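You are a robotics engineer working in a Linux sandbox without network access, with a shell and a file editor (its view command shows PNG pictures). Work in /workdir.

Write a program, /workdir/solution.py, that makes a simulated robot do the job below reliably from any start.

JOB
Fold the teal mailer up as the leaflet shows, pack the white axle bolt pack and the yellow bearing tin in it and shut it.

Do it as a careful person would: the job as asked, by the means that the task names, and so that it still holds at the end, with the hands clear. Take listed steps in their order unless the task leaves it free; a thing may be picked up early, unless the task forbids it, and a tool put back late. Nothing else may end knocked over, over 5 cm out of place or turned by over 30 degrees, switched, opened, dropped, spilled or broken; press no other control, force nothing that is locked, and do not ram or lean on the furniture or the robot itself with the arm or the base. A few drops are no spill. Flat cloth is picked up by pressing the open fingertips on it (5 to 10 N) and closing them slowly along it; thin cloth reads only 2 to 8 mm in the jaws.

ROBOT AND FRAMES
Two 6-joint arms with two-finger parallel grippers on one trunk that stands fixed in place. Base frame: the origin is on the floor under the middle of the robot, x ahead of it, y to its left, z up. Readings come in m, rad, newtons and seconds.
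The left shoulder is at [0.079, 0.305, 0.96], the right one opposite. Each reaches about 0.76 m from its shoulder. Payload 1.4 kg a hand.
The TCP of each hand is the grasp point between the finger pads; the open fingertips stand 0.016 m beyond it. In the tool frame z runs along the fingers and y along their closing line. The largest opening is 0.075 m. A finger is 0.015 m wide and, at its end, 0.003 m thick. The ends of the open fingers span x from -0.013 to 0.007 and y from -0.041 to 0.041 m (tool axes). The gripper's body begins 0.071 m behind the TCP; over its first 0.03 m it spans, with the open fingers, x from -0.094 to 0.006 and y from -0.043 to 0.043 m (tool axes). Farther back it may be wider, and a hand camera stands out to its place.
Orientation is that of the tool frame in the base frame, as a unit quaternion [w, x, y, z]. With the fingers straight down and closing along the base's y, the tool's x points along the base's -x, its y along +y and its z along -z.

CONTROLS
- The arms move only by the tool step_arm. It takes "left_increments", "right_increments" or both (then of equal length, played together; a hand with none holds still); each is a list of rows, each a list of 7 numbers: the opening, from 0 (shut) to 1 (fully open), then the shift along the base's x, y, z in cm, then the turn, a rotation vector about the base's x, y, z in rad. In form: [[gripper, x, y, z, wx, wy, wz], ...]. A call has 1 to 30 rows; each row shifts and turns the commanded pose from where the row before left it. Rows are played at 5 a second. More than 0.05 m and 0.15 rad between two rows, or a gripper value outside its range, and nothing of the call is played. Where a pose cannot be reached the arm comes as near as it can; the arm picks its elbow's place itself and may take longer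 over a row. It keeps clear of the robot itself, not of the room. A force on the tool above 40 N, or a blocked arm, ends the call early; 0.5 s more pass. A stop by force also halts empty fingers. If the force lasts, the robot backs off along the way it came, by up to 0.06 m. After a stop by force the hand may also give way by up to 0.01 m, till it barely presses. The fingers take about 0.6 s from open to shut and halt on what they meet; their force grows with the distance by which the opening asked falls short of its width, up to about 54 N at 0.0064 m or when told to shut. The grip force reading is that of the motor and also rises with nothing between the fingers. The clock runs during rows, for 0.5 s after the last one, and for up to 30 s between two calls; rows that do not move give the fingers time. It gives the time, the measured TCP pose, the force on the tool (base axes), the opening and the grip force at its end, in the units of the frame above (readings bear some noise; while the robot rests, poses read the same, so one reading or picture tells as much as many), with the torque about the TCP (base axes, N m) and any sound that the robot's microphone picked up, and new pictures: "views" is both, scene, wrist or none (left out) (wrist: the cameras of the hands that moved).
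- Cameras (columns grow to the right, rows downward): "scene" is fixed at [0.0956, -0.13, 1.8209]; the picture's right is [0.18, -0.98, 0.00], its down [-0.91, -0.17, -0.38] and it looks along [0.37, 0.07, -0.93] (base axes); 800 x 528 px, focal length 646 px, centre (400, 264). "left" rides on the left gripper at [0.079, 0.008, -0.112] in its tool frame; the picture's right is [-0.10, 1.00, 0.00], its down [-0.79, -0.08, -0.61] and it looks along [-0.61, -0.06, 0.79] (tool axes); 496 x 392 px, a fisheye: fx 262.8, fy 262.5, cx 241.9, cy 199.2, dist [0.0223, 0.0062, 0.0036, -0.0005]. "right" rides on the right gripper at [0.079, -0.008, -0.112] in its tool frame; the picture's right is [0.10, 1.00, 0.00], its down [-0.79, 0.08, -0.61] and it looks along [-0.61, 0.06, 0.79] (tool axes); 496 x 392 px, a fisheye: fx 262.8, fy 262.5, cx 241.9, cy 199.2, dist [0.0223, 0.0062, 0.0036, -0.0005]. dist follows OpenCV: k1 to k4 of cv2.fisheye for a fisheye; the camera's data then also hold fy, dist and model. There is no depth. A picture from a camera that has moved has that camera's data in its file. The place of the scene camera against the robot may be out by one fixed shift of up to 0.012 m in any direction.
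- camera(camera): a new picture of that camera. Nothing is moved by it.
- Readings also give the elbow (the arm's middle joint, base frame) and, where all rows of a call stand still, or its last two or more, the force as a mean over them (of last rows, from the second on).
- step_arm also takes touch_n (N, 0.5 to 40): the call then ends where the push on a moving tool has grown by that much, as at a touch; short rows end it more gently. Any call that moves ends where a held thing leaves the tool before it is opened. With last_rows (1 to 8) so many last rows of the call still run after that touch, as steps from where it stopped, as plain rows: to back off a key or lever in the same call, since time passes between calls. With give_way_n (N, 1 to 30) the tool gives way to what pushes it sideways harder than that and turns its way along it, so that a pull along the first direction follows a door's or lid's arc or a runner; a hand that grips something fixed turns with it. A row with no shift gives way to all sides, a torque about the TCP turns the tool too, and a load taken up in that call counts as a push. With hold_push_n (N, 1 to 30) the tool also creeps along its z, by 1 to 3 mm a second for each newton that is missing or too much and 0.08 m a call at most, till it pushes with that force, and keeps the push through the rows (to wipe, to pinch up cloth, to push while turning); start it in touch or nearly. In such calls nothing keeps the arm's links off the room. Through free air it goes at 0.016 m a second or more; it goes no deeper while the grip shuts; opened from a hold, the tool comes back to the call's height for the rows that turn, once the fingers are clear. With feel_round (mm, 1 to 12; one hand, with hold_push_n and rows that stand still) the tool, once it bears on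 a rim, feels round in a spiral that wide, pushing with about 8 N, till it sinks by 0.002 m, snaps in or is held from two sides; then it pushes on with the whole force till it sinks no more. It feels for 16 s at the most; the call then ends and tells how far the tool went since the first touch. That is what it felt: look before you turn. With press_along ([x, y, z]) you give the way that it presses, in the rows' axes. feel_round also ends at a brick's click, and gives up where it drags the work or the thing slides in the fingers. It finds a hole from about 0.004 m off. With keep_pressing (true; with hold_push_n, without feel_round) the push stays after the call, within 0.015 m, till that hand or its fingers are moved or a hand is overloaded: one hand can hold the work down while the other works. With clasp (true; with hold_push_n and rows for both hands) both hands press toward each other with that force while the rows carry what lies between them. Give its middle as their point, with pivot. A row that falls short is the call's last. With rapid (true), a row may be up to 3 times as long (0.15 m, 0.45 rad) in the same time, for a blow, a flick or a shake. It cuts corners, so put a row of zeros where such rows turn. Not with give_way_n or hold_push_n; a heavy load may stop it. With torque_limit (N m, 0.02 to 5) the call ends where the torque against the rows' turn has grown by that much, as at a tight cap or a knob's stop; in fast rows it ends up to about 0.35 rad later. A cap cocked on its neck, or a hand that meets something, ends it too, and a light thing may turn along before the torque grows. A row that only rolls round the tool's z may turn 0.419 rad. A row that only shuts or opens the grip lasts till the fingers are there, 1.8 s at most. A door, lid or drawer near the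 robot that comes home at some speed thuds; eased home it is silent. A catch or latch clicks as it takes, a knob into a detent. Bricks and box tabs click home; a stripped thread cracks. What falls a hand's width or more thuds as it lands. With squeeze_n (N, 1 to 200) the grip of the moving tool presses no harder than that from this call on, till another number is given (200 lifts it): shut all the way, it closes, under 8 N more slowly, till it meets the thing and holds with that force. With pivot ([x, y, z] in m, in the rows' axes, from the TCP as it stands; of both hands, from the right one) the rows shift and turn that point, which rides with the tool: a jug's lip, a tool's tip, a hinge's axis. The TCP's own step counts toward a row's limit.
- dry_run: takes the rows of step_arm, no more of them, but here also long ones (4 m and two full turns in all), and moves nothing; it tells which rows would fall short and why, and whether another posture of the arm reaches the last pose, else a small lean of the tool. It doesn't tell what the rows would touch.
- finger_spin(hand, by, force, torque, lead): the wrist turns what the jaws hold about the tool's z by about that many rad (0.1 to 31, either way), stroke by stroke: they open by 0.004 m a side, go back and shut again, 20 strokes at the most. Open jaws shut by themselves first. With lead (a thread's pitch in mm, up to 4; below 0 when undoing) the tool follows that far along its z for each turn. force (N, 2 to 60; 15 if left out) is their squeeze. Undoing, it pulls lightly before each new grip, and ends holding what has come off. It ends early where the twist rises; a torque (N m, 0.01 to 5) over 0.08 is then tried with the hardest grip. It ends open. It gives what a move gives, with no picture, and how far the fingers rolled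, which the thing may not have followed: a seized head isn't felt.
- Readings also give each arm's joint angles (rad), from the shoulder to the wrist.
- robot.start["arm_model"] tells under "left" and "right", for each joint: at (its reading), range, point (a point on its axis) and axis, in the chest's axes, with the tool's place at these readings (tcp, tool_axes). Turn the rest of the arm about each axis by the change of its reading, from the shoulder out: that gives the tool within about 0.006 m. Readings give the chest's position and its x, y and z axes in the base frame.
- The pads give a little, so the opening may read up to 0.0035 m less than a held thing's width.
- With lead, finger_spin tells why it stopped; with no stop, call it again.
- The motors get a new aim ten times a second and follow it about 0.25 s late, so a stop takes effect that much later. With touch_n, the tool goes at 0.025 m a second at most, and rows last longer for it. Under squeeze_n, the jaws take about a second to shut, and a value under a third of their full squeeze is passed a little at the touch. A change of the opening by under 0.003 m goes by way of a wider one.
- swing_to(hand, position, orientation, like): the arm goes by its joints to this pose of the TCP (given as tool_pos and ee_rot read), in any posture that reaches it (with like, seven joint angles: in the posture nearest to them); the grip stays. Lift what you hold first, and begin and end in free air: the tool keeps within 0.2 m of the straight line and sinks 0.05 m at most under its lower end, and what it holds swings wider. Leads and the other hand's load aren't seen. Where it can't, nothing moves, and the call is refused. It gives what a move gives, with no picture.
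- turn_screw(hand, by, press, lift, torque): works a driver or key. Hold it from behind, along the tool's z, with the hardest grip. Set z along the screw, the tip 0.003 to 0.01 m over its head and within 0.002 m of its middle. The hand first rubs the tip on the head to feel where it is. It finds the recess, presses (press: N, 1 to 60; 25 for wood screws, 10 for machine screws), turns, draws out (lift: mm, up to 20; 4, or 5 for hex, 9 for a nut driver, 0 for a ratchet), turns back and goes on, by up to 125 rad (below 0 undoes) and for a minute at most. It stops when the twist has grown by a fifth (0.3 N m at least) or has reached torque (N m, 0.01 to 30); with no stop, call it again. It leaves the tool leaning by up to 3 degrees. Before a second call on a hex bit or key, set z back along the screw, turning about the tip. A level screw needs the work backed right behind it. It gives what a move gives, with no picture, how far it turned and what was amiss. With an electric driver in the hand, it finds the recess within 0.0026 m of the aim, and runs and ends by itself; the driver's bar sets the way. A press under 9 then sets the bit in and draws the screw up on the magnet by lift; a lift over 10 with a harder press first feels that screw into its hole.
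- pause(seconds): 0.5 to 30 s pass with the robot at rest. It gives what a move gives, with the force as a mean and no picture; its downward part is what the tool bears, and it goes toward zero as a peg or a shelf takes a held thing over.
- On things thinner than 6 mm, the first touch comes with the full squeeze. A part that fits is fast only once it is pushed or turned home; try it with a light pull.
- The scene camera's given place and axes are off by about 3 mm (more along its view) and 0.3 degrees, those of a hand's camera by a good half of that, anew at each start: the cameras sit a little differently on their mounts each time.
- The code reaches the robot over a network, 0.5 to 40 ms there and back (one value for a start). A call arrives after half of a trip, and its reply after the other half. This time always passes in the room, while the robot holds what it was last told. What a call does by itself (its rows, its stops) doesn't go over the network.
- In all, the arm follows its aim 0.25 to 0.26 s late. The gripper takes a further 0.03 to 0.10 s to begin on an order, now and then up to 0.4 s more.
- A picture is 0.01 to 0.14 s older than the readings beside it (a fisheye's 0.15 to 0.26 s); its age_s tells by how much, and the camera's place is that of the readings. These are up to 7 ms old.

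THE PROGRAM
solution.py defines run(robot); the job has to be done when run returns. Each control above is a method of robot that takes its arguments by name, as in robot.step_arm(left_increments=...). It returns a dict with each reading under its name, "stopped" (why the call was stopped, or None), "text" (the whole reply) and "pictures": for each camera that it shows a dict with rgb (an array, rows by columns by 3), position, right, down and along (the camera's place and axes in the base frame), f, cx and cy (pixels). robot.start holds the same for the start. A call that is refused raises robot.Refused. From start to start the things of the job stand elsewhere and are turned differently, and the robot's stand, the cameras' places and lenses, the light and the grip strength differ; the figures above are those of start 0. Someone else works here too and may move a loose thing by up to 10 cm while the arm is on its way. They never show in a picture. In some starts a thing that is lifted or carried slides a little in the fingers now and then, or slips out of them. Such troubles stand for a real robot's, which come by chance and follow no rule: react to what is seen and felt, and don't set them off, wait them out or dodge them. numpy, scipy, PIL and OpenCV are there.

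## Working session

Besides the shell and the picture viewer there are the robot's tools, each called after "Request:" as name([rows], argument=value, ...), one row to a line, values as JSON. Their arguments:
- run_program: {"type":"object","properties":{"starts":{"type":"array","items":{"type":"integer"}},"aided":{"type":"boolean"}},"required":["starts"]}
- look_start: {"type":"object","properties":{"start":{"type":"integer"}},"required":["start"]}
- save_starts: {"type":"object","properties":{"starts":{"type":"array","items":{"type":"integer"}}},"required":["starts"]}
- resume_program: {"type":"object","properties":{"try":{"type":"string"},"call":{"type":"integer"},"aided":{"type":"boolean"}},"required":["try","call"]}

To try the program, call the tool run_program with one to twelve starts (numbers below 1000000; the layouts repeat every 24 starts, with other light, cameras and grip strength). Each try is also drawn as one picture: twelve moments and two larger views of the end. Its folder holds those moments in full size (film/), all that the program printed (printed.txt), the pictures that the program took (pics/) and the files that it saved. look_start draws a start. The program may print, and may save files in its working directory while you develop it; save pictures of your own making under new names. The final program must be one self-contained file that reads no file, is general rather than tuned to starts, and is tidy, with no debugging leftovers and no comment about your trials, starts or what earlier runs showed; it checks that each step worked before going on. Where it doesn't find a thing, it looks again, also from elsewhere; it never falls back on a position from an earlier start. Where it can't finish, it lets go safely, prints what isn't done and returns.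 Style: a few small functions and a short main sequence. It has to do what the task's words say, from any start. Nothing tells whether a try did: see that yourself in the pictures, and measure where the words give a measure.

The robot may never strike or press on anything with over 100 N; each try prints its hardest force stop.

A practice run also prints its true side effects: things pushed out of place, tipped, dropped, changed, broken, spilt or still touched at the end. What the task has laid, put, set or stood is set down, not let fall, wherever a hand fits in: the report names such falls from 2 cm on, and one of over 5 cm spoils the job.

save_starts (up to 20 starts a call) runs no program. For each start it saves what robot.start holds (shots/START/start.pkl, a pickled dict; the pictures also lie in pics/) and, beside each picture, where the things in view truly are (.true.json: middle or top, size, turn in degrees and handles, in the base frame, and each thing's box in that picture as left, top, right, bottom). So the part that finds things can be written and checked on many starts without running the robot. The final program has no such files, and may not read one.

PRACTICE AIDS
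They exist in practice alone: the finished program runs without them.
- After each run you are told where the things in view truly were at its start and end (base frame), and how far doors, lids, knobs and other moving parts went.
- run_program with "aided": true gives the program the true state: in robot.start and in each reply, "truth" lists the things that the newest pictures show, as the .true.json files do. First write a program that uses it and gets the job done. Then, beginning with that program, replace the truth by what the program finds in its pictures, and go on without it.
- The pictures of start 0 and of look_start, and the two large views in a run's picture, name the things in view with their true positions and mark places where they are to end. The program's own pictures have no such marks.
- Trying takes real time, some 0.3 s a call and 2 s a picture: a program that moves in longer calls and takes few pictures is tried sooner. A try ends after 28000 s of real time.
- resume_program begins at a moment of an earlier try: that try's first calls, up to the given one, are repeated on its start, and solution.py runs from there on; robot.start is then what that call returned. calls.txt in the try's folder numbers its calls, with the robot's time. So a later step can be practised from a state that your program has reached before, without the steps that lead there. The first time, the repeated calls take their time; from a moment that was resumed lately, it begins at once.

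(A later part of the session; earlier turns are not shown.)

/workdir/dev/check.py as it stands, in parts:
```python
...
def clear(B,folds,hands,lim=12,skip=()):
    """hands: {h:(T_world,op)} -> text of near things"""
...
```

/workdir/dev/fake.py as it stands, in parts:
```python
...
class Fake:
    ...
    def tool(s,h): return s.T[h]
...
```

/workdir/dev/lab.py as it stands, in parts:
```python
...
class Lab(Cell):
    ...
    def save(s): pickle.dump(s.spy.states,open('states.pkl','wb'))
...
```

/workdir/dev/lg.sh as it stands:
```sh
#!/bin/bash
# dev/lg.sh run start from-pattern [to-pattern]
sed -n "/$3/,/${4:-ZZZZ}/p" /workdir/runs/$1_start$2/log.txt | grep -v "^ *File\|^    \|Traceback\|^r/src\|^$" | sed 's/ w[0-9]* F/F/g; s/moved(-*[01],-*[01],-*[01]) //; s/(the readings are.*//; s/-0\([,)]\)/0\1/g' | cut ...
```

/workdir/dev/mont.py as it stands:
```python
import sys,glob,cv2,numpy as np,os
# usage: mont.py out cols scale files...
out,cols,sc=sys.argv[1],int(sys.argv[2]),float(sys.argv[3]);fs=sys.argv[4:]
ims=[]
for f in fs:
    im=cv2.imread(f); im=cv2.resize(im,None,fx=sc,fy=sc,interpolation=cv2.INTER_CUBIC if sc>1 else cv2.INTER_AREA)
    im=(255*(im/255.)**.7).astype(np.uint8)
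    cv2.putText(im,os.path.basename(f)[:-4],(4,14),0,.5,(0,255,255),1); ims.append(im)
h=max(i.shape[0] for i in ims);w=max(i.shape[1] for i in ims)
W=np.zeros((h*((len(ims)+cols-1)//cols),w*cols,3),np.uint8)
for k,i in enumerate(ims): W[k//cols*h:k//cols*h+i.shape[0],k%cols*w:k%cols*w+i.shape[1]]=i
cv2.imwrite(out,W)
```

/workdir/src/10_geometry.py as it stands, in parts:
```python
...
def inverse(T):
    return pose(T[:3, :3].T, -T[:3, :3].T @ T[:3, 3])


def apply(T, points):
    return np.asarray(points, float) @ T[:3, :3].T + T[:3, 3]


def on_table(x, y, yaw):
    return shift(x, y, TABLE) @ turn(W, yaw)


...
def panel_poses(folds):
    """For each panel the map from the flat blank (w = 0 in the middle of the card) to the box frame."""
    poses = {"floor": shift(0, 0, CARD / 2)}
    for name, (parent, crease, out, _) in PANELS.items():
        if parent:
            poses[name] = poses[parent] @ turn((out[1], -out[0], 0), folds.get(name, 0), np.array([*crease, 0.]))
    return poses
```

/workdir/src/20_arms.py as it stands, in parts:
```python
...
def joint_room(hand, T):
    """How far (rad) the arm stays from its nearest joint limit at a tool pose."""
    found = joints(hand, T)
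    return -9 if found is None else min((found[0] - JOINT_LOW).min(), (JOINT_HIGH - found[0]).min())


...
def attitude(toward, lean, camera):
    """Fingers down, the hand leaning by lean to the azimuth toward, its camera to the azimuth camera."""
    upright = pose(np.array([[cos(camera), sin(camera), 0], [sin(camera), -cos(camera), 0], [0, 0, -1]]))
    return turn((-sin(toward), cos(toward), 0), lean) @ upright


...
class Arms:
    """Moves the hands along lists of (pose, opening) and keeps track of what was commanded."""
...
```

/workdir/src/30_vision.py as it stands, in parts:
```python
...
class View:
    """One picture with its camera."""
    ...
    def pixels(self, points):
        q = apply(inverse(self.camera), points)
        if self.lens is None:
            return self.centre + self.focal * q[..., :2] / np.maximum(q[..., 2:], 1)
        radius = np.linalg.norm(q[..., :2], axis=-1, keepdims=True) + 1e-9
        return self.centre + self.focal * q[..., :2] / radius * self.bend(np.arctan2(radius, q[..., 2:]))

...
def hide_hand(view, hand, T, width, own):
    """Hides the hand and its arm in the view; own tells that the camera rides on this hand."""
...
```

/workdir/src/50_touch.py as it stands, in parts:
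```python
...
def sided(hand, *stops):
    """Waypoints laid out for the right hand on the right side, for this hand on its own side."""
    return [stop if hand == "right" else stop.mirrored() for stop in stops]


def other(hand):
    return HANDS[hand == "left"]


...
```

```bash
cd /workdir; python3 dev/mont.py /tmp/m.png 2 1 runs/056_start1/fit345.jpg runs/056_start1/fit320.jpg; for s in 0 1 2 3 5 6 8 14 15 19; do echo "-- $s"; W=150 dev/lg.sh 056 $s "== fold_wings" | grep "look" | grep -E "w:|tuck:" | cut -c1-110; done
```

```text
-- 0
  look302 s 0.80 box(1,2,0) lw:90(89) lid:1(-1)
  look327 s 0.94 box(4,1,0) rw:89(92) lid:0(-1)
  look336 r 0.90 box(2,1,0) tuck:72(87?) lid:1(1)
  look345 r 0.87 box(3,-1,0) back:91(91?) lid:0(1) tuck:72(50)
  look352 r 0.88 box(3,-1,0) tuck:111(111) lid:14(15)
-- 1
  look320 s 0.85 box(-2,0,0) lw:92(90) lid:3(-1)
  look345 s 0.94 box(-1,-3,0) rw:67(85) lid:1(-1)
  look356 s 0.93 box(-1,-1,0) rw:64(87) lid:1(0)
  look367 s 0.93 box(-1,-1,0) rw:64(87) lid:1(0)
-- 2
  look320 s 0.95 box(0,1,0) lw:92(90) lid:1(0)
  look345 s 0.94 box(2,-1,1) rw:97(92) lid:-1(-1)
  look354 r 0.91 box(2,-2,-1) tuck:66(51) lid:-1(2)
  look363 r 0.88 box(3,-3,0) back:90(89?) lid:0(1) tuck:66(51)
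  look369 r 0.83 box(3,-2,0) tuck:118(113) lid:9(10)
-- 3
  look331 s 0.95 box(-2,-1,0) lw:118(90) lid:-0(-2)
  look356 s 0.94 box(0,-2,0) rw:90(92) lid:-0(-1)
  look365 r 0.89 box(0,-3,0) tuck:66(51) lid:1(2)
  look374 r 0.90 box(0,-6,0) back:91(90?) lid:0(1) tuck:66(51)
  look380 r 0.83 box(-1,-5,0) tuck:118(109) lid:12(12)
-- 5
  look304 s 0.90 box(0,2,0) lw:92(92) lid:2(-1)
  look329 s 0.94 box(2,1,0) rw:64(93) lid:1(-1)
  look340 s 0.94 box(2,1,0) rw:64(95) lid:1(-1)
  look351 s 0.94 box(2,2,0) rw:64(95) lid:1(-2)
-- 6
  look310 s 0.92 box(-3,0,0) lw:95(92) lid:1(0)
  look335 s 0.95 box(-4,4,2) rw:76(85) lid:2(1)
  look344 r 0.89 box(-3,1,1) tuck:66(51) lid:2(1)
  look353 r 0.90 box(-1,-2,0) back:88(88?) lid:1(1) tuck:66(51)
  look359 r 0.84 box(-1,-1,0) tuck:118(114) lid:10(9)
-- 8
  look326 s 0.92 box(2,4,0) lw:118(91) lid:1(-1)
  look351 s 0.93 box(-1,4,1) rw:86(90) lid:-0(-1)
  look360 r 0.90 box(0,3,1) tuck:72(52) lid:0(1)
  look369 r 0.85 box(1,0,-1) back:90(89?) lid:1(1) tuck:72(52)
  look375 r 0.87 box(1,1,-1) tuck:118(111) lid:10(10)
-- 14
  look349 s 0.95 box(1,2,-1) lw:82(91) lid:-1(-1)
  look374 s 0.91 box(1,2,-1) rw:98(92) lid:-0(-1)
  look383 r 0.91 moved(0,2,0) box(1,1,-1) tuck:69(51) lid:2(2)
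  look392 r 0.88 box(1,-1,-1) back:90(90?) lid:2(1) tuck:69(51)
  look398 r 0.87 box(1,-3,-1) tuck:118(113) lid:6(7)
-- 15
  look336 s 0.91 box(-1,1,0) lw:103(92) lid:-2(-2)
  look361 s 0.92 box(2,-1,0) rw:78(95) lid:-2(-1)
  look370 r 0.88 box(1,-2,0) tuck:69(51) lid:-2(1)
  look379 r 0.89 box(3,-3,0) back:92(90?) lid:-0(1) tuck:69(51)
  look385 r 0.81 box(3,-3,0) tuck:118(114) lid:10(11)
-- 19
  look345 s 0.93 box(-1,2,0) lw:118(92) lid:1(-1)
  look370 s 0.94 box(1,2,1) rw:118(94) lid:1(-1)
  look379 r 0.91 box(0,0,1) tuck:72(52) lid:1(2)
  look388 r 0.90 box(2,-1,0) back:89(89?) lid:2(1) tuck:72(52)
  look394 r 0.72 box(2,-1,0) tuck:115(116) lid:9(8)
```

View /tmp/m.png

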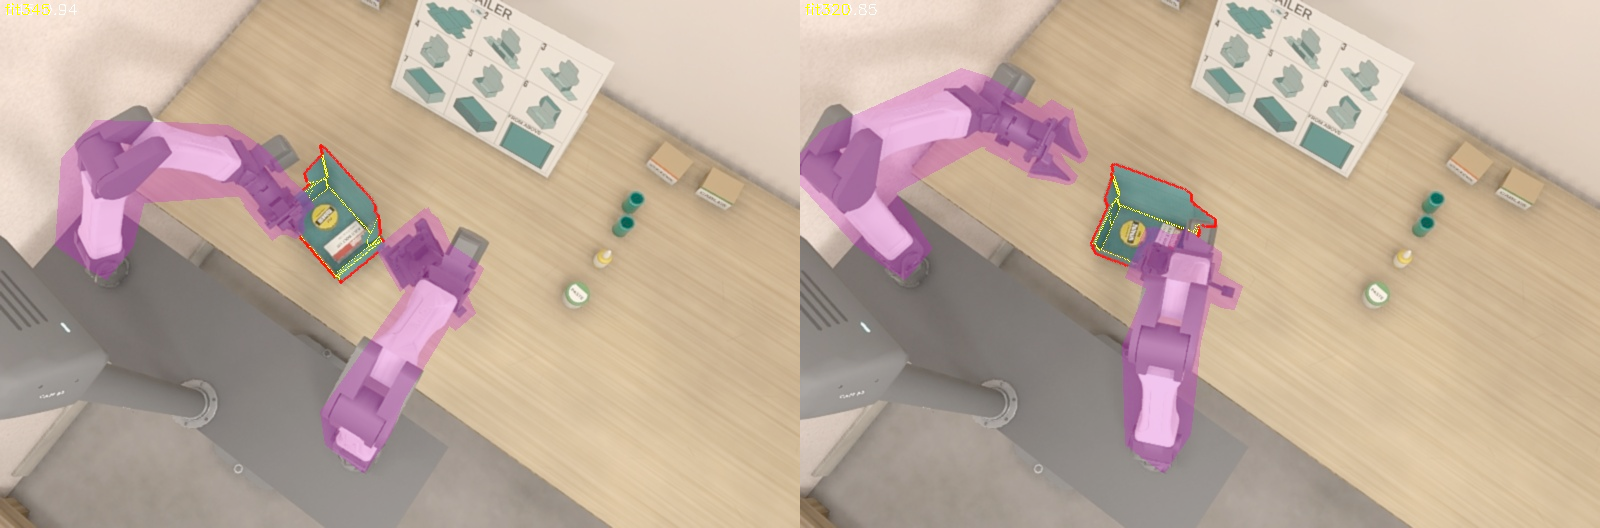

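```bash
cd /workdir; W=190 dev/lg.sh 056 0 "== lay_straight" "== fold_front" | grep -v "look.* [lr] 0.[6-9]"; echo; W=190 dev/lg.sh 056 3 "== lay_straight" "== fold_back"| grep -v "look.* [lr] 0.[7-9].*) $"; grep -n "41\b\|^4[0-4]" runs/056_start0/calls.txt | head; sed -n 70,76p runs/056_start3/calls.txt
```

```text
== lay_straight from call 37 place [ 465. -207.  272.]
  look38 s 0.97 box(1,-1,0) 
#40 t52 pressed: l[-193,2,5]F[2,2,-14] r[192,0,2]F[2,2,-11]
  | 41 stopped in row 18 (left hand): the force on the tool passed its limit at 40 N 
#44 t62 dragged [array([-38.,  9.,  0.]),array([-9., 3., 0.])]: l[-391,-9,2]F[-4,-6,-8] r[-9,-47,3]F[-4,-2,-11]
  look47 s 0.25 FAIL box(38,13,-4) 
  look49 s 0.95 box(1,-1,0) 
#51 t70 pressed: l[-199,-1,4]F[0,1,-14] r[188,-2,2]F[0,2,-14]
#55 t76 dragged [array([-35.,  5.,  0.]),array([10., 5., 0.])]: l[-232,-30,2]F[-2,-5,-12] r[155,-6,3]F[-5,0,-13]
  look58 s 0.94 moved(13,5,-2) box(2,-1,0) 
  look71 s 0.91 box(2,1,0) 
== fold_front from call 71 place [429. -28. -94.]

== lay_straight from call 50 place [505.  61. 168.]
  look51 s 0.97 box(2,0,0) 
#53 t76 pressed: l[-55,-90,5]F[1,1,-11] r[-1,263,6]F[-2,-1,-12]
#57 t84 dragged [array([-40.,  6.,  0.]),array([-19., -3.,  0.])]: l[207,-48,3]F[9,1,-6] r[-80,156,9]F[3,0,-7]
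  look60 s 0.08 FAIL box(-61,9,-15) 
  look62 s 0.89 box(2,-2,0) 
#64 t94 pressed: l[-192,-1,4]F[-1,1,-13] r[106,193,7]F[-4,0,-13]
#68 t102 dragged [array([-35.,  4.,  0.]),array([-21., -0.,  0.])]: l[-78,-39,3]F[5,-5,-10] r[-64,315,10]F[2,-1,-7]
  look71 s 0.94 moved(-12,-3,-5) box(-1,-3,1) 
  | 72 stopped in row 6 (right hand): the arm was blocked; the commanded pose is now the measured one
  look75 r 0.00 FAIL box(-1,-2,1) 
  look86 s 0.95 box(0,-3,1) 
== fold_front from call 86 place [424.  -3. -97.]
  look89 r 0.86 box(0,-3,0) front:5(0)
#91 t126 pressed: r[39,-51,8]F[-2,2,-23]
#92 t129 shut: r[39,-55,8]F[1,0,-24]
#94 t132 rocked: r[37,-53,10]F[-1,3,-23] box(0,-4,0) front=29
  look97 r 0.87 moved(-1,-3,0) box(1,-1,1) front:7(10)
#103 t150 held: l[-51,11,3]F[0,1,-16] r[28,-58,37]F[1,4,3] box(4,11,6) front=69
  look108 r 0.36 FAIL box(4,11,6) front:61(36)
  look110 r 0.88 box(1,-3,0) front:35(36)
  look111 r 0.89 box(1,-3,0) front:35(36)
#117 t177 held: l[-51,10,3]F[2,2,-18] r[25,-56,43]F[-2,6,1] box(3,7,5) front=81
  look122 r 0.38 FAIL box(3,7,5) front:65(44)
  look124 r 0.84 moved(2,-1,1) box(-1,-2,0) front:44(44)
  look125 r 0.84 box(-1,-2,0) front:44(44)
#132 t220 held: l[-54,7,3]F[3,1,-19] r[19,-20,34]F[1,8,-9] box(1,2,2) front=145
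  look137 r 0.86 moved(3,4,2) box(-2,-2,0) front:92(86)
== fold_back from call 139 place [447. -12. -84.]
32:32 41.4 s step_arm
40:40 52.4 s step_arm
41:41 56.6 s step_arm
42:42 59.4 s step_arm
43:43 60.5 s step_arm
44:44 61.7 s step_arm
141:141 261.3 s step_arm
241:241 472.5 s camera
341:341 652.2 s step_arm
70 105.2 s pause
71 105.2 s camera
72 107.7 s step_arm
73 108.8 s pause
74 108.8 s camera
75 109.0 s camera
76 109.2 s camera
```

```bash
cd /workdir; for s in 0 2 3 6 8 14 15 19; do echo "-- $s"; W=170 dev/lg.sh 056 $s "== shut" | grep -E "^#|\|" | cut -c1-140; done | head -60; ls runs/056_start0 | grep -v "fit\|look"
```

```text
-- 0
#348 t664 pressed: r[31,0,167]F[-1,2,-4] box(3,-1,0) tuck=97 lid=17
#350 t667 pinched [0. 7. 3.]: r[28,0,162]F[0,-2,-3]
#354 t672 in: r[26,-55,61]F[-6,1,-8] box(3,-1,0) tuck=111 lid=75 back=91 front=86 lw=89 rw=92
#356 t674 upright: r[27,-15,71]F[-2,0,-2] box(7,-7,-2) tuck=93 lid=85 back=91 front=85 lw=89 rw=92
#360 t695 shut: r[31,-51,131]F[1,0,2] box(7,-7,-2) tuck=88 lid=91 back~91 front=85 lw=89 rw=92
#363 t698 end: box(7,-7,-2) rfe=90 ri=95 rt=84 ro=90 front=85 rbe~90 li=87 back=91 lt=92 lo=90 lfe=90 lbe~90 lw=89 rw=92 lid=91 tuck=88
-- 2
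#366 t694 pressed: r[33,3,169]F[0,1,-3] box(3,-3,0) tuck=103 lid=11
#367 t696 pinched [0. 0. 0.]: r[32,4,164]F[0,-1,-1]
#371 t702 in: r[30,-56,64]F[-2,0,-1] box(3,-1,0) tuck=110 lid=72 back=91 front=89 lw=89 rw=92
#373 t704 upright: r[32,-15,77]F[-2,-1,-2] box(6,-7,-1) tuck=95 lid=81 back=91 front=84 lw=89 rw=92
#377 t724 shut: r[32,-51,136]F[0,1,0] box(6,-10,-1) tuck=88 lid=91 back~91 front=84 lw=89 rw=92
#380 t727 end: box(6,-10,-1) lfe~90 front=84 lo=90 lt=90 li=90 lbe~90 rfe=90 back=91 ro=90 rt=88 lw=89 rbe~90 ri=91 rw=92 tuck=88 lid=91
-- 3
#377 t712 pressed: r[32,5,171]F[-5,6,-5] box(-1,-6,0) tuck=101 lid=13
#378 t713 pinched [0. 0. 0.]: r[31,5,168]F[4,-3,-2]
#382 t718 in: r[28,-55,66]F[-5,1,-7] box(-1,-4,0) tuck=109 lid=74 back=91 front=87 lw=90 rw=92
#384 t721 upright: r[30,-13,76]F[-1,0,-2] box(1,-10,0) tuck=94 lid=83 back=91 front=84 lw=90 rw=92
#388 t741 shut: r[34,-48,134]F[-1,-1,1] box(1,-10,0) tuck=88 lid=91 back~91 front=84 lw=90 rw=92
#391 t744 end: box(1,-10,0) rfe=90 rw=92 rt=81 ri=98 ro=90 rbe~90 front=84 lid=91 tuck=88 back=91 lw=90 lfe=90 lbe~90 lo=90 lt=84 li=95
-- 6
#356 t678 pressed: r[32,7,168]F[-3,4,-3] box(-1,-2,0) tuck=103 lid=10
#357 t679 pinched [0. 0. 0.]: r[31,8,164]F[0,-2,-2]
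#361 t685 in: r[30,-55,62]F[-4,2,-3] box(-1,-1,0) tuck=111 lid=73 back=91 front=88 lw=91 rw=88
#363 t688 upright: r[31,-14,77]F[-1,0,-3] box(0,-5,-1) tuck=96 lid=80 back=91 front=84 lw=91 rw=89
#367 t708 shut: r[33,-50,136]F[-1,0,1] box(0,-5,-1) tuck=88 lid=91 back~91 front=84 lw=91 rw=89
#370 t710 end: box(0,-5,-1) rt=86 ri=93 ro=90 rfe=90 rbe~90 lfe~90 front=84 back=91 rw=89 lo=90 lt=85 li=94 lbe~90 lw=91 lid=91 tuck=88
-- 8
#372 t706 pressed: r[31,4,167]F[-4,4,-4] box(1,0,-1) tuck=103 lid=11
#373 t708 pinched [0. 0. 0.]: r[29,4,165]F[0,-1,-3]
#377 t713 in: r[28,-56,62]F[-1,2,-4] box(1,1,-1) tuck=111 lid=73 back=91 front=88 lw=91 rw=90
#379 t716 upright: r[29,-15,75]F[2,-1,-3] box(4,-3,-2) tuck=94 lid=82 back=91 front=84 lw=91 rw=90
#383 t736 shut: r[29,-48,135]F[0,1,2] box(6,-5,-2) tuck=88 lid=91 back~91 front=84 lw~91 rw=90
#386 t738 end: box(6,-5,-2) rbe~90 rw=90 ro=90 rt=85 back=91 lid=91 ri=94 rfe=90 tuck=88 front=84 lw=91 lbe~90 lfe=90 lo=90 lt=79 li=100
-- 14
#395 t743 pressed: r[33,3,171]F[4,0,-4] box(1,-1,-1) tuck=102 lid=10
#396 t746 pinched [0. 0. 0.]: r[32,7,167]F[0,0,-1]
#400 t751 in: r[29,-59,66]F[-5,0,-4] box(1,-3,-1) tuck=109 lid=72 back=91 front=88 lw=91 rw=92
#402 t754 upright: r[32,-18,79]F[-2,0,-2] box(2,-8,-2) tuck=95 lid=80 back=91 front=85 lw=91 rw=92
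#406 t774 shut: r[31,-51,139]F[4,-2,1] box(2,-8,-2) tuck=88 lid=91 back=91 front=85 lw=91 rw=92
#409 t777 end: box(2,-8,-2) lid=91 back=91 tuck=88 rw=92 ri=88 rt=91 lw=91 ro=90 rbe~90 lbe~90 rfe=90 lo=90 lt=84 front=85 li=96 lfe~90
-- 15
#382 t725 pressed: r[26,3,169]F[1,-1,-4] box(3,-3,0) tuck=102 lid=13
#383 t727 pinched [0. 0. 0.]: r[25,4,164]F[1,-2,-3]
#387 t732 in: r[23,-55,63]F[-3,0,-7] box(3,-3,0) tuck=113 lid=73 back=91 front=87 lw=92 rw=95
#389 t735 upright: r[26,-16,73]F[-2,0,-2] box(5,-8,0) tuck=93 lid=85 back=91 front=84 lw=92 rw=95
#393 t755 shut: r[26,-52,133]F[0,1,1] box(5,-8,0) tuck=88 lid=91 back~91 front=84 lw=92 rw=95
#396 t758 end: box(5,-8,0) li=90 lbe~90 lt=90 tuck=88 lw=92 lid=91 lo=90 back=91 rw=95 lfe~90 rbe~90 front=84 ro=90 rt=84 ri=96 rfe=90
-- 19
#391 t738 pressed: r[30,9,168]F[-2,3,-3] box(2,-1,0) tuck=106 lid=11
#392 t740 pinched [0. 0. 0.]: r[28,10,165]F[1,-2,-2]
#396 t745 in: r[26,-51,61]F[-1,0,-7] box(2,-1,0) tuck=115 lid=74 back=91 front=88 lw=91 rw=94
#398 t748 upright: r[29,-10,74]F[-4,0,-3] box(4,-5,-1) tuck=94 lid=83 back=91 front=85 lw=91 rw=94
#402 t768 shut: r[30,-45,133]F[0,0,2] box(4,-5,-1) tuck=88 lid=91 back~91 front=85 lw=91 rw=94
#405 t770 end: box(4,-5,-1) lid=91 lfe~90 lo=90 lt=92 tuck=88 li=87 lw=91 back=91 rw=94 lbe~90 front=85 rbe~90 ro=90 rt=88 ri=91 rfe=90
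calls.txt
film
film.png
log.txt
pics
printed.txt
solution.py
states.pkl
```

```bash
cd /workdir; ls runs/056_start3/film | head -20; ls runs/056_start3/ | grep -E "fit0(7|8)"; python3 dev/mont.py /tmp/m.png 3 .7 runs/056_start3/fit071.jpg runs/056_start3/fit074.jpg runs/056_start3/fit075.jpg runs/056_start0/fit047.jpg runs/056_start0/fit038.jpg; python3 - <<'E'
import pickle,numpy as np
S=pickle.load(open('/workdir/runs/056_start3/states.pkl','rb'))
for k,v in S.items():
    if 100<k[0]<118: print(k, v[0]['right'][:3,3].round(), v[0]['right'][:3,2].round(2),v[0]['right'][:3,0].round(2))
E
```

```text
00_0s.png
01_47s.png
02_70s.png
03_117s.png
04_220s.png
05_309s.png
06_399s.png
07_477s.png
08_553s.png
09_637s.png
10_704s.png
11_744s.png
fit071.jpg
fit074.jpg
fit075.jpg
fit077.jpg
fit080.jpg
fit081.jpg
fit084.jpg
fit085.jpg
fit086.jpg
fit089.jpg
(100.8, (np.float64(0.614), np.float64(-0.133), np.float64(0.747)), (np.float64(0.431), np.float64(0.179), np.float64(0.756))) [ 587. -148.  705.] [ 0.33  0.08 -0.94] [-0.94  0.06 -0.33]
(101.7, (np.float64(0.612), np.float64(-0.133), np.float64(0.746)), (np.float64(0.424), np.float64(0.179), np.float64(0.756))) [ 578. -150.  707.] [ 0.34  0.08 -0.94] [-0.94  0.06 -0.33]
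(104.1, (np.float64(0.607), np.float64(-0.133), np.float64(0.835)), (np.float64(0.426), np.float64(0.184), np.float64(0.845))) [ 606. -135.  833.] [ 0.36  0.13 -0.92] [-0.93  0.06 -0.36]
(105.2, (np.float64(0.608), np.float64(-0.132), np.float64(0.836)), (np.float64(0.426), np.float64(0.184), np.float64(0.845))) [ 606. -135.  833.] [ 0.36  0.13 -0.92] [-0.93  0.06 -0.36]
(107.7, (np.float64(0.405), np.float64(-0.148), np.float64(0.846)), (np.float64(0.402), np.float64(0.147), np.float64(0.848))) [ 405. -148.  846.] [-0.03  0.07 -1.  ] [-0.8  -0.6  -0.01]
(108.8, (np.float64(0.403), np.float64(-0.149), np.float64(0.844)), (np.float64(0.402), np.float64(0.147), np.float64(0.848))) [ 405. -148.  846.] [-0.03  0.07 -1.  ] [-0.8  -0.6  -0.01]
(112.6, (np.float64(0.406), np.float64(-0.151), np.float64(0.842)), (np.float64(0.4), np.float64(0.149), np.float64(0.845))) [ 404. -151.  844.] [-0.1   0.42 -0.9 ] [-0.99 -0.12  0.06]
(113.7, (np.float64(0.406), np.float64(-0.151), np.float64(0.842)), (np.float64(0.4), np.float64(0.149), np.float64(0.845))) [ 404. -151.  844.] [-0.1   0.42 -0.9 ] [-0.99 -0.12  0.06]
(116.8, (np.float64(0.4), np.float64(-0.153), np.float64(0.829)), (np.float64(0.394), np.float64(0.148), np.float64(0.837))) [ 398. -154.  833.] [ 0.22  0.08 -0.97] [-0.2  -0.97 -0.12]
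(117.9, (np.float64(0.399), np.float64(-0.153), np.float64(0.829)), (np.float64(0.394), np.float64(0.148), np.float64(0.837))) [ 398. -154.  833.] [ 0.22  0.08 -0.97] [-0.2  -0.97 -0.12]
```

View /tmp/m.png

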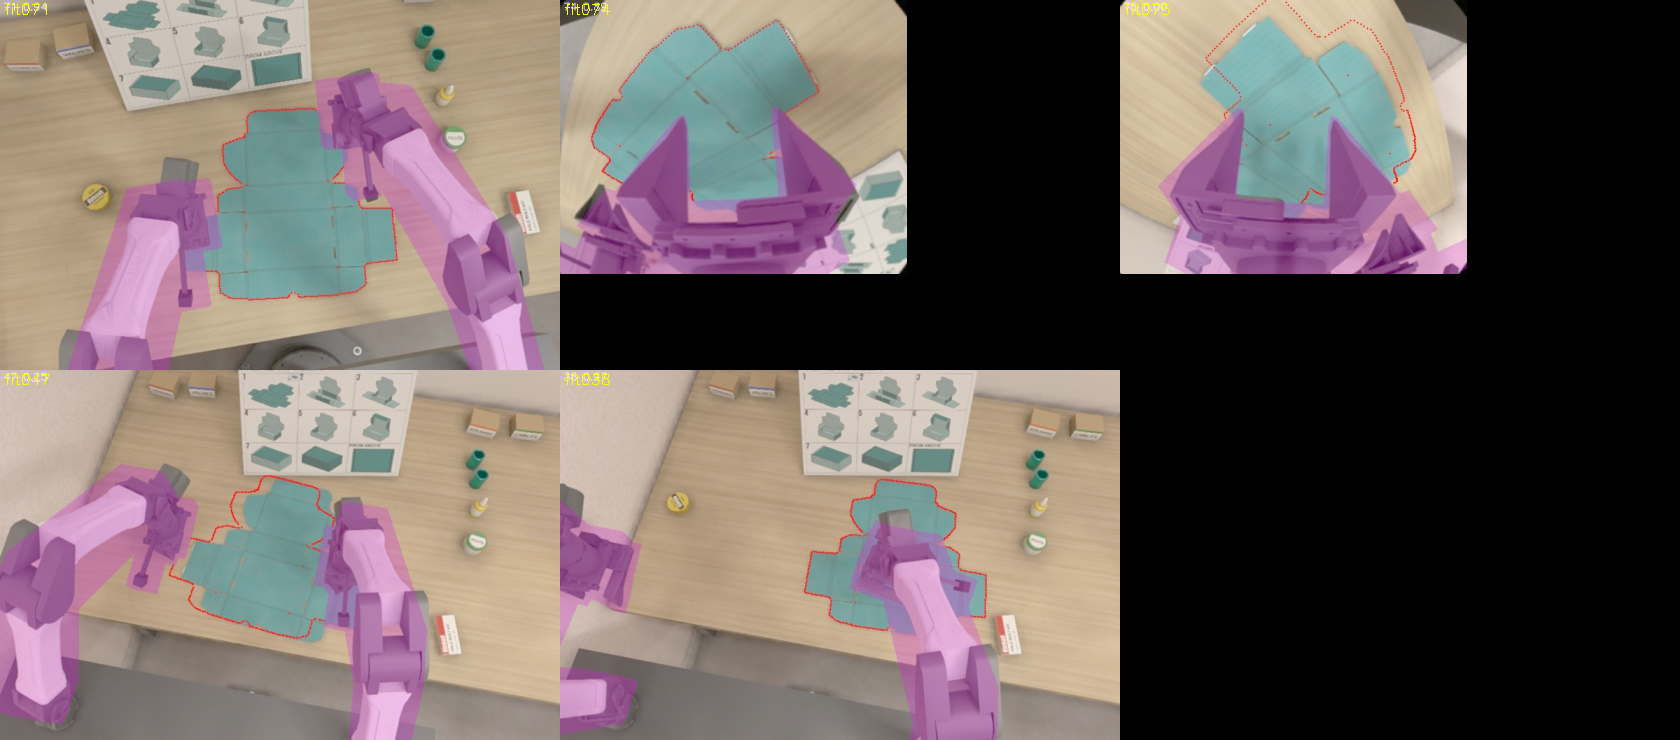

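```bash
cd /workdir; python3 -c "
from PIL import Image
im=Image.open('runs/056_start14/film.png');print(im.size)
w,h=im.size
im.crop((0,int(h*.55),w,h)).save('/tmp/m.png')"; for s in 0 1 2 3 5 6 8 14 15 19; do echo "-- $s" $(grep -E " at [wy] | packed" runs/056_start$s/log.txt | sed 's/:.*//; s/#[0-9]* t[0-9]* //; s/\.//g; s/  */ /g'); done
```

```text
(1280, 1000)
-- 0 at y [440 242 -2] at w [ 380 -480 14] packed [416 -32 0] at y [576 390 -2] packed [408 40 -2]
-- 1 at w [ 386 -444 16] at y [494 270 -2] at w [ 394 -504 -2] packed [426 -40 0] at y [576 388 -2] packed [420 32 2]
-- 2 at w [ 562 -156 22] at y [476 332 0] at w [ 388 -502 0] packed [428 -44 -2] at y [574 394 4] packed [424 30 -2]
-- 3 at w [ 376 -324 154] at y [438 344 -2] at w [ 394 -500 0] packed [422 -38 0] at y [582 392 2] packed [422 34 -2]
-- 5 at w [ 300 -378 138] at y [488 370 -4] at w [ 396 -500 0] packed [426 -30 0] at y [574 392 2] packed [418 36 2]
-- 6 at w [ 354 -376 120] at y [462 226 4] at w [ 396 -502 0] packed [424 -34 0] at y [576 390 4] packed [420 40 -2]
-- 8 at w [ 308 -260 72] at y [414 348 2] at w [ 396 -502 0] packed [424 -36 0] at y [578 392 -4] packed [418 34 -2]
-- 14 at w [ 494 -298 10] at y [500 316 -2] at w [ 392 -498 0] packed [422 -36 0] at y [574 392 -2] packed [416 34 -2]
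-- 15 at w [ 412 -368 22] at y [420 320 2] at w [ 424 -502 0] packed [454 -30 0] at y [604 392 -4] packed [448 30 -2]
-- 19 at w [ 310 -310 18] at y [486 290 4] at w [ 402 -498 2] packed [420 -42 -4] at y [576 392 -2] packed [418 32 -2]
```

View /tmp/m.png

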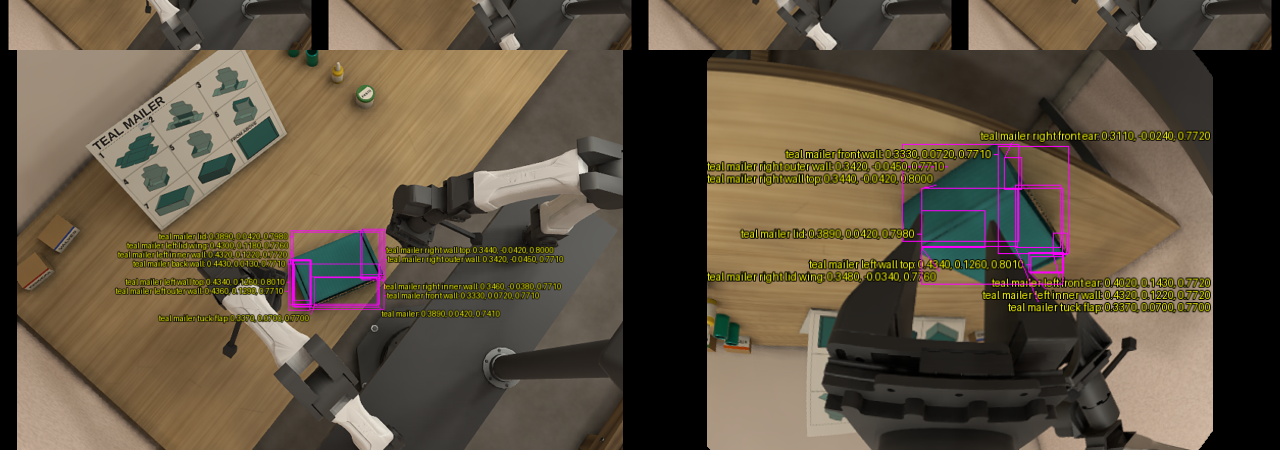

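```bash
cd /workdir; cat dev/t.py; cat dev/all.py; grep -n "^def \|^class " dev/check.py; sed -n '/^def clear/,/^def /p' dev/check.py | head -50
```

```text
exec(open('/workdir/dev/all.py').read());exec(open('/workdir/dev/fake.py').read())
TRAY={'front':88,'back':90,**{f'{s} {n}':v for s in SIDE for n,v in (('front ear',90),('back ear',90),('outer',90),('top',82),('inner',98))}}
_t=turning
def turning(panel,grip,angle,lid=0):
    st=_t(panel,grip,angle,lid);f={panel:angle,'lid':lid};_REC[st.pose.round(3).tobytes()]=f;_REC[st.mirrored().pose.round(3).tobytes()]={n.replace('right','left'):v for n,v in f.items()};return st
_c=curling
def curling(a,*k):
    st=_c(a,*k);_REC[st.pose.round(3).tobytes()]={'right wing':a};_REC[st.mirrored().pose.round(3).tobytes()]={'left wing':a};return st
_k=fork
def fork(lid,tuck,*a,**k):
    st=_k(lid,tuck,*a,**k);_REC[st.pose.round(3).tobytes()]={'lid':max(lid,0),'tuck':max(tuck,52)};return st
_b=behind_lid
def behind_lid(a,*k):
    st=_b(a,*k);_REC[st.pose.round(3).tobytes()]={'back':a-6,'lid':8*(a>80)};return st
def whole(edge):
    c=Fake(max(426,edge+108),-15,-92,quiet=True);c.edge=edge;c.bench=max(398,edge+100)
    _s=seat_tabs
    def st(cell,h): _s(cell,h);cell.arms.clicks+=2
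    globals()['seat_tabs']=st
    pry_front(c);push_front(c,True);c.go({"left": sided("left", BESIDE), "right": [prying(5, JAW, JAW).raised(50)]});push_front(c,False);c.go({"left": sided("left", BESIDE), "right": [prying(5, JAW, JAW).raised(70)]});stand_by(c);fold_back(c);build_side(c,'right');build_side(c,'left');fold_wings(c);shut(c);globals()['seat_tabs']=_s
    return c
if __name__=='__main__': whole(int(sys.argv[1]))
import glob as _g
for _f in sorted(_g.glob('/workdir/src/*.py'))+['/workdir/dev/check.py','/workdir/dev/lab.py']: exec(compile(open(_f).read(),_f,'exec'))
2:def _box(x0,x1,y0,y1,z0,z1): return np.array([(x,y,z) for x in(x0,x1) for y in(y0,y1) for z in(z0,z1)],float)
3:def _fill(V,n=4):
6:def hand_parts(op):
18:def hand_points(op):
24:def arm_spheres(h,T):
28:def poly_dist(q,O):
33:def clear(B,folds,hands,lim=12,skip=()):
59:def draw(B,folds,hands,size=330,k=.55,views=((-90,90),(-90,0),(0,0))):
80:def overlay(view,box,folds,text=''):
86:def read_tool(r,h):
88:def grid(ims,cols,out='/tmp/m.png',sc=1):
93:def mingap(B,folds,h,T,op,skip=('floor',),tips=False):
def clear(B,folds,hands,lim=12,skip=()):
    """hands: {h:(T_world,op)} -> text of near things"""
    PP=panel_poses(folds);out=[];W_={}
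    for h,(T,op) in hands.items():
        pts,names=hand_points(op);w=apply(T,pts);sp=arm_spheres(h,T);W_[h]=(w,sp)
        r=joints(h,T);m=joint_room(h,T)
        s=f'{h[0]} room {m:.2f}'+('' if r is None or m>.25 else f' q{np.argmin(np.minimum(r[0]-JOINT_LOW,JOINT_HIGH-r[0]))+1}')
        far=np.array([n[0]!='f' or n[2] not in'01' for n in names])
        i=np.argmin(np.where(far,w[:,2],9e9))
        if w[i,2]-TABLE<lim: s+=f' table:{names[i]}={w[i,2]-TABLE:.0f}'
        if len(sp) and sp[:,2].min()-38-TABLE<lim: s+=f' table:arm={sp[:,2].min()-38-TABLE:.0f}'
        for n,(_,_,_,O) in PANELS.items():
            if n in skip: continue
            Ti=inverse(B@PP[n]);d=poly_dist(apply(Ti,w),O);i=np.argmin(d);j=np.argmin(np.where(far,d,9e9))
            if d[j]<lim: s+=f' [{n}:{names[j]}={d[j]:.0f}]'
            elif d[i]<lim/2: s+=f' ({n}:{d[i]:.0f})'
            if len(sp):
                d=poly_dist(apply(Ti,sp),O).min()-38
                if d<lim: s+=f' [{n}:arm={d:.0f}]'
        out.append(s)
    if len(W_)==2:
        from scipy.spatial import cKDTree as K
        (a,sa),(b,sb)=W_.values();d=K(a).query(b)[0].min()
        if len(sa) and len(sb): d=min(d,K(sa).query(b)[0].min()-38,K(sb).query(a)[0].min()-38,K(sa).query(sb)[0].min()-76)
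        out.append(f'hands {d:.0f}')
    return ' | '.join(out)
def draw(B,folds,hands,size=330,k=.55,views=((-90,90),(-90,0),(0,0))):
```

```bash
cd /workdir; cat > /tmp/vp.py <<'E'
exec(open('/workdir/dev/all.py').read())
import pickle,itertools
S=pickle.load(open('/workdir/shots/0/start.pkl','rb'));A=Arms.__new__(Arms);A.reply=S
TRAY={'front':88,'back':90,**{f'{s} {n}':v for s in SIDE for n,v in (('front ear',90),('back ear',90),('outer',90),('top',82),('inner',98))}}
seat={h:inverse(A.tool(h))@View(S['pictures'][h]).camera for h in HANDS};V0={h:View(S['pictures'][h]) for h in HANDS}
def sil(v,B,f):
    sh=np.zeros_like(v.hidden)
    for k,T in enumerate(panel_poses(f).values()): cv2.fillPoly(sh,[np.int32(v.pixels(apply(B@T,EDGE_PLACE[EDGE_OWNER==k])).round())],1)
    return sh
def ev(hand,stop,bench=398,show=False):
    B=on_table(bench,20*SIDE[hand],-90-15*SIDE[hand]);holder=other(hand)
    T=B@sided(hand,stop)[0].pose;G=B@sided(holder,at((45,-61.5,30),attitude(0,42,0)))[0].pose
    room=joint_room(hand,T)
    if room<.1: return None
    v=V0[hand];v.camera=T@seat[hand];v.hidden[:]=0;hide_hand(v,hand,T,stop.opening,True);hide_hand(v,holder,G,3,False)
    f={**TRAY,'left wing':90};ok=v.hidden==0
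    s={a:sil(v,B,{**f,hand+' wing':a}) for a in (55,70,90)}
    return int(((s[55]!=s[70])&ok).sum()),int(((s[70]!=s[90])&ok).sum()),int((s[90]&ok).sum()),clear(B,f,{hand:(T,stop.opening),holder:(G,3)},25,skip=('floor','front'))
R=[]
for u,v,w,(tw,le,ca) in itertools.product((60,90,120),(-60,-20),(130,170),((-55,38,-90),(-70,30,-90),(-40,35,-70),(-30,30,-90),(-90,35,-90),(-60,45,-60))):
    r=ev('right',at((u,v,w),attitude(tw,le,ca),JAW))
    if r: R.append((r,u,v,w,tw,le,ca))
for r in sorted(R,key=lambda r:-r[0][1])[:16]: print(r[1:],r[0])
E
python3 /tmp/vp.py | cut -c1-200
```

```text
(60, -20, 130, -90, 35, -90) (246, 2006, 44541, 'r room 0.86 | l room 0.68 [left front ear:f-3=11] [left wing:body=23] [left outer:f+3=11] [left top:f+3=6] [left inner:f+3=6] | hands 41')
(90, -20, 130, -90, 35, -90) (1538, 1844, 41309, 'r room 0.92 | l room 0.68 [left front ear:f-3=11] [left wing:body=23] [left outer:f+3=11] [left top:f+3=6] [left inner:f+3=6] | hands 71')
(60, -20, 170, -90, 35, -90) (741, 1840, 40397, 'r room 0.71 | l room 0.68 [left front ear:f-3=11] [left wing:body=23] [left outer:f+3=11] [left top:f+3=6] [left inner:f+3=6] | hands 49')
(60, -20, 130, -70, 30, -90) (202, 1793, 42848, 'r room 1.02 | l room 0.68 [left front ear:f-3=11] [left wing:body=23] [left outer:f+3=11] [left top:f+3=6] [left inner:f+3=6] | hands 46')
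(60, -60, 130, -90, 35, -90) (546, 1655, 33397, 'r room 0.81 | l room 0.68 [left front ear:f-3=11] [left wing:body=23] [left outer:f+3=11] [left top:f+3=6] [left inner:f+3=6] | hands 41')
(60, -60, 130, -70, 30, -90) (328, 1590, 31656, 'r room 0.98 | l room 0.68 [left front ear:f-3=11] [left wing:body=23] [left outer:f+3=11] [left top:f+3=6] [left inner:f+3=6] | hands 46')
(90, -20, 170, -90, 35, -90) (1259, 1500, 38469, 'r room 0.76 | l room 0.68 [left front ear:f-3=11] [left wing:body=23] [left outer:f+3=11] [left top:f+3=6] [left inner:f+3=6] | hands 77')
(60, -60, 170, -90, 35, -90) (633, 1425, 33468, 'r room 0.66 | l room 0.68 [left front ear:f-3=11] [left wing:body=23] [left outer:f+3=11] [left top:f+3=6] [left inner:f+3=6] | hands 48')
(60, -20, 170, -70, 30, -90) (598, 1390, 40360, 'r room 0.87 | l room 0.68 [left front ear:f-3=11] [left wing:body=23] [left outer:f+3=11] [left top:f+3=6] [left inner:f+3=6] | hands 51')
(90, -60, 130, -90, 35, -90) (1093, 1350, 29756, 'r room 0.86 | l room 0.68 [left front ear:f-3=11] [left wing:body=23] [left outer:f+3=11] [left top:f+3=6] [left inner:f+3=6] | hands 71')
(90, -20, 130, -70, 30, -90) (1644, 1270, 39922, 'r room 0.99 | l room 0.68 [left front ear:f-3=11] [left wing:body=23] [left outer:f+3=11] [left top:f+3=6] [left inner:f+3=6] | hands 76')
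(90, -60, 170, -90, 35, -90) (942, 1150, 30563, 'r room 0.70 | l room 0.68 [left front ear:f-3=11] [left wing:body=23] [left outer:f+3=11] [left top:f+3=6] [left inner:f+3=6] | hands 77')
(60, -60, 170, -70, 30, -90) (209, 1117, 32221, 'r room 0.84 | l room 0.68 [left front ear:f-3=11] [left wing:body=23] [left outer:f+3=11] [left top:f+3=6] [left inner:f+3=6] | hands 50')
(60, -20, 130, -55, 38, -90) (334, 1060, 44812, 'r room 0.85 | l room 0.68 [left front ear:f-3=11] [left wing:body=23] [left outer:f+3=11] [left top:f+3=6] [left inner:f+3=6] | hands 50')
(90, -60, 130, -70, 30, -90) (1189, 1012, 28628, 'r room 0.91 | l room 0.68 [left front ear:f-3=11] [left wing:body=23] [left outer:f+3=11] [left top:f+3=6] [left inner:f+3=6] | hands 76')
(90, -20, 170, -70, 30, -90) (1306, 992, 37857, 'r room 0.90 | l room 0.68 [left front ear:f-3=11] [left wing:body=23] [left outer:f+3=11] [left top:f+3=6] [left inner:f+3=6] | hands 80')
```

```bash
cd /workdir; python3 dev/mont.py /tmp/m.png 3 1 runs/056_start2/fit354.jpg runs/056_start2/fit363.jpg runs/056_start2/fit369.jpg
```

```text
(no output)
```

View /tmp/m.png

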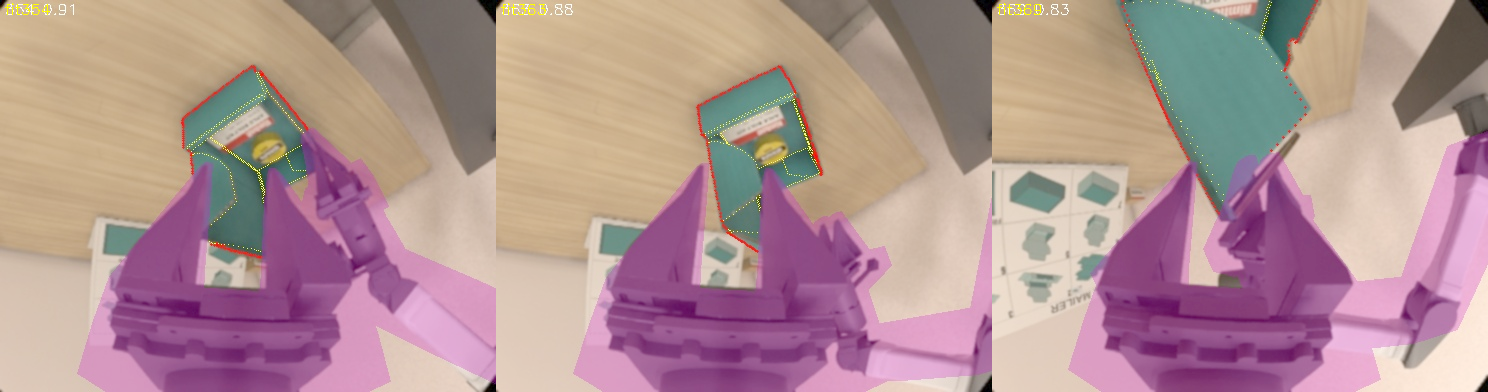

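```bash
cd /workdir; sed -i '/^R=\[\]/,$d' /tmp/vp.py; sed -i "s/f={\*\*TRAY,'left wing':90}/f={**TRAY,'left wing':90,'right wing':90}/; s/s={a:sil(v,B,{\*\*f,hand+' wing':a}) for a in (55,70,90)}/s={a:sil(v,B,{**f,'tuck':b}) for a,b in ((55,20),(70,38),(90,52))}/" /tmp/vp.py; cat >> /tmp/vp.py <<'E'
for h in (60,90,120,150):
    print(h,ev('right',at((90,-20,130+h),attitude(-90,35,-90),JAW)),ev('right',at((90,-20,130+h),attitude(-90,35,-90),JAW),428) is not None)
E
python3 /tmp/vp.py | cut -c1-70,150-
```

```text
60 (1145, 1405, 33571, 'r room 0.68 | l room 0.68 [left front ear:f-3= | hands 83') True
90 (1582, 1841, 28311, 'r room 0.57 | l room 0.68 [left front ear:f-3= | hands 98') True
120 (2138, 2352, 22660, 'r room 0.45 | l room 0.68 [left front ear:f-3] | hands 117') True
150 (2464, 2202, 17437, 'r room 0.33 | l room 0.68 [left front ear:f-3] | hands 137') True
```

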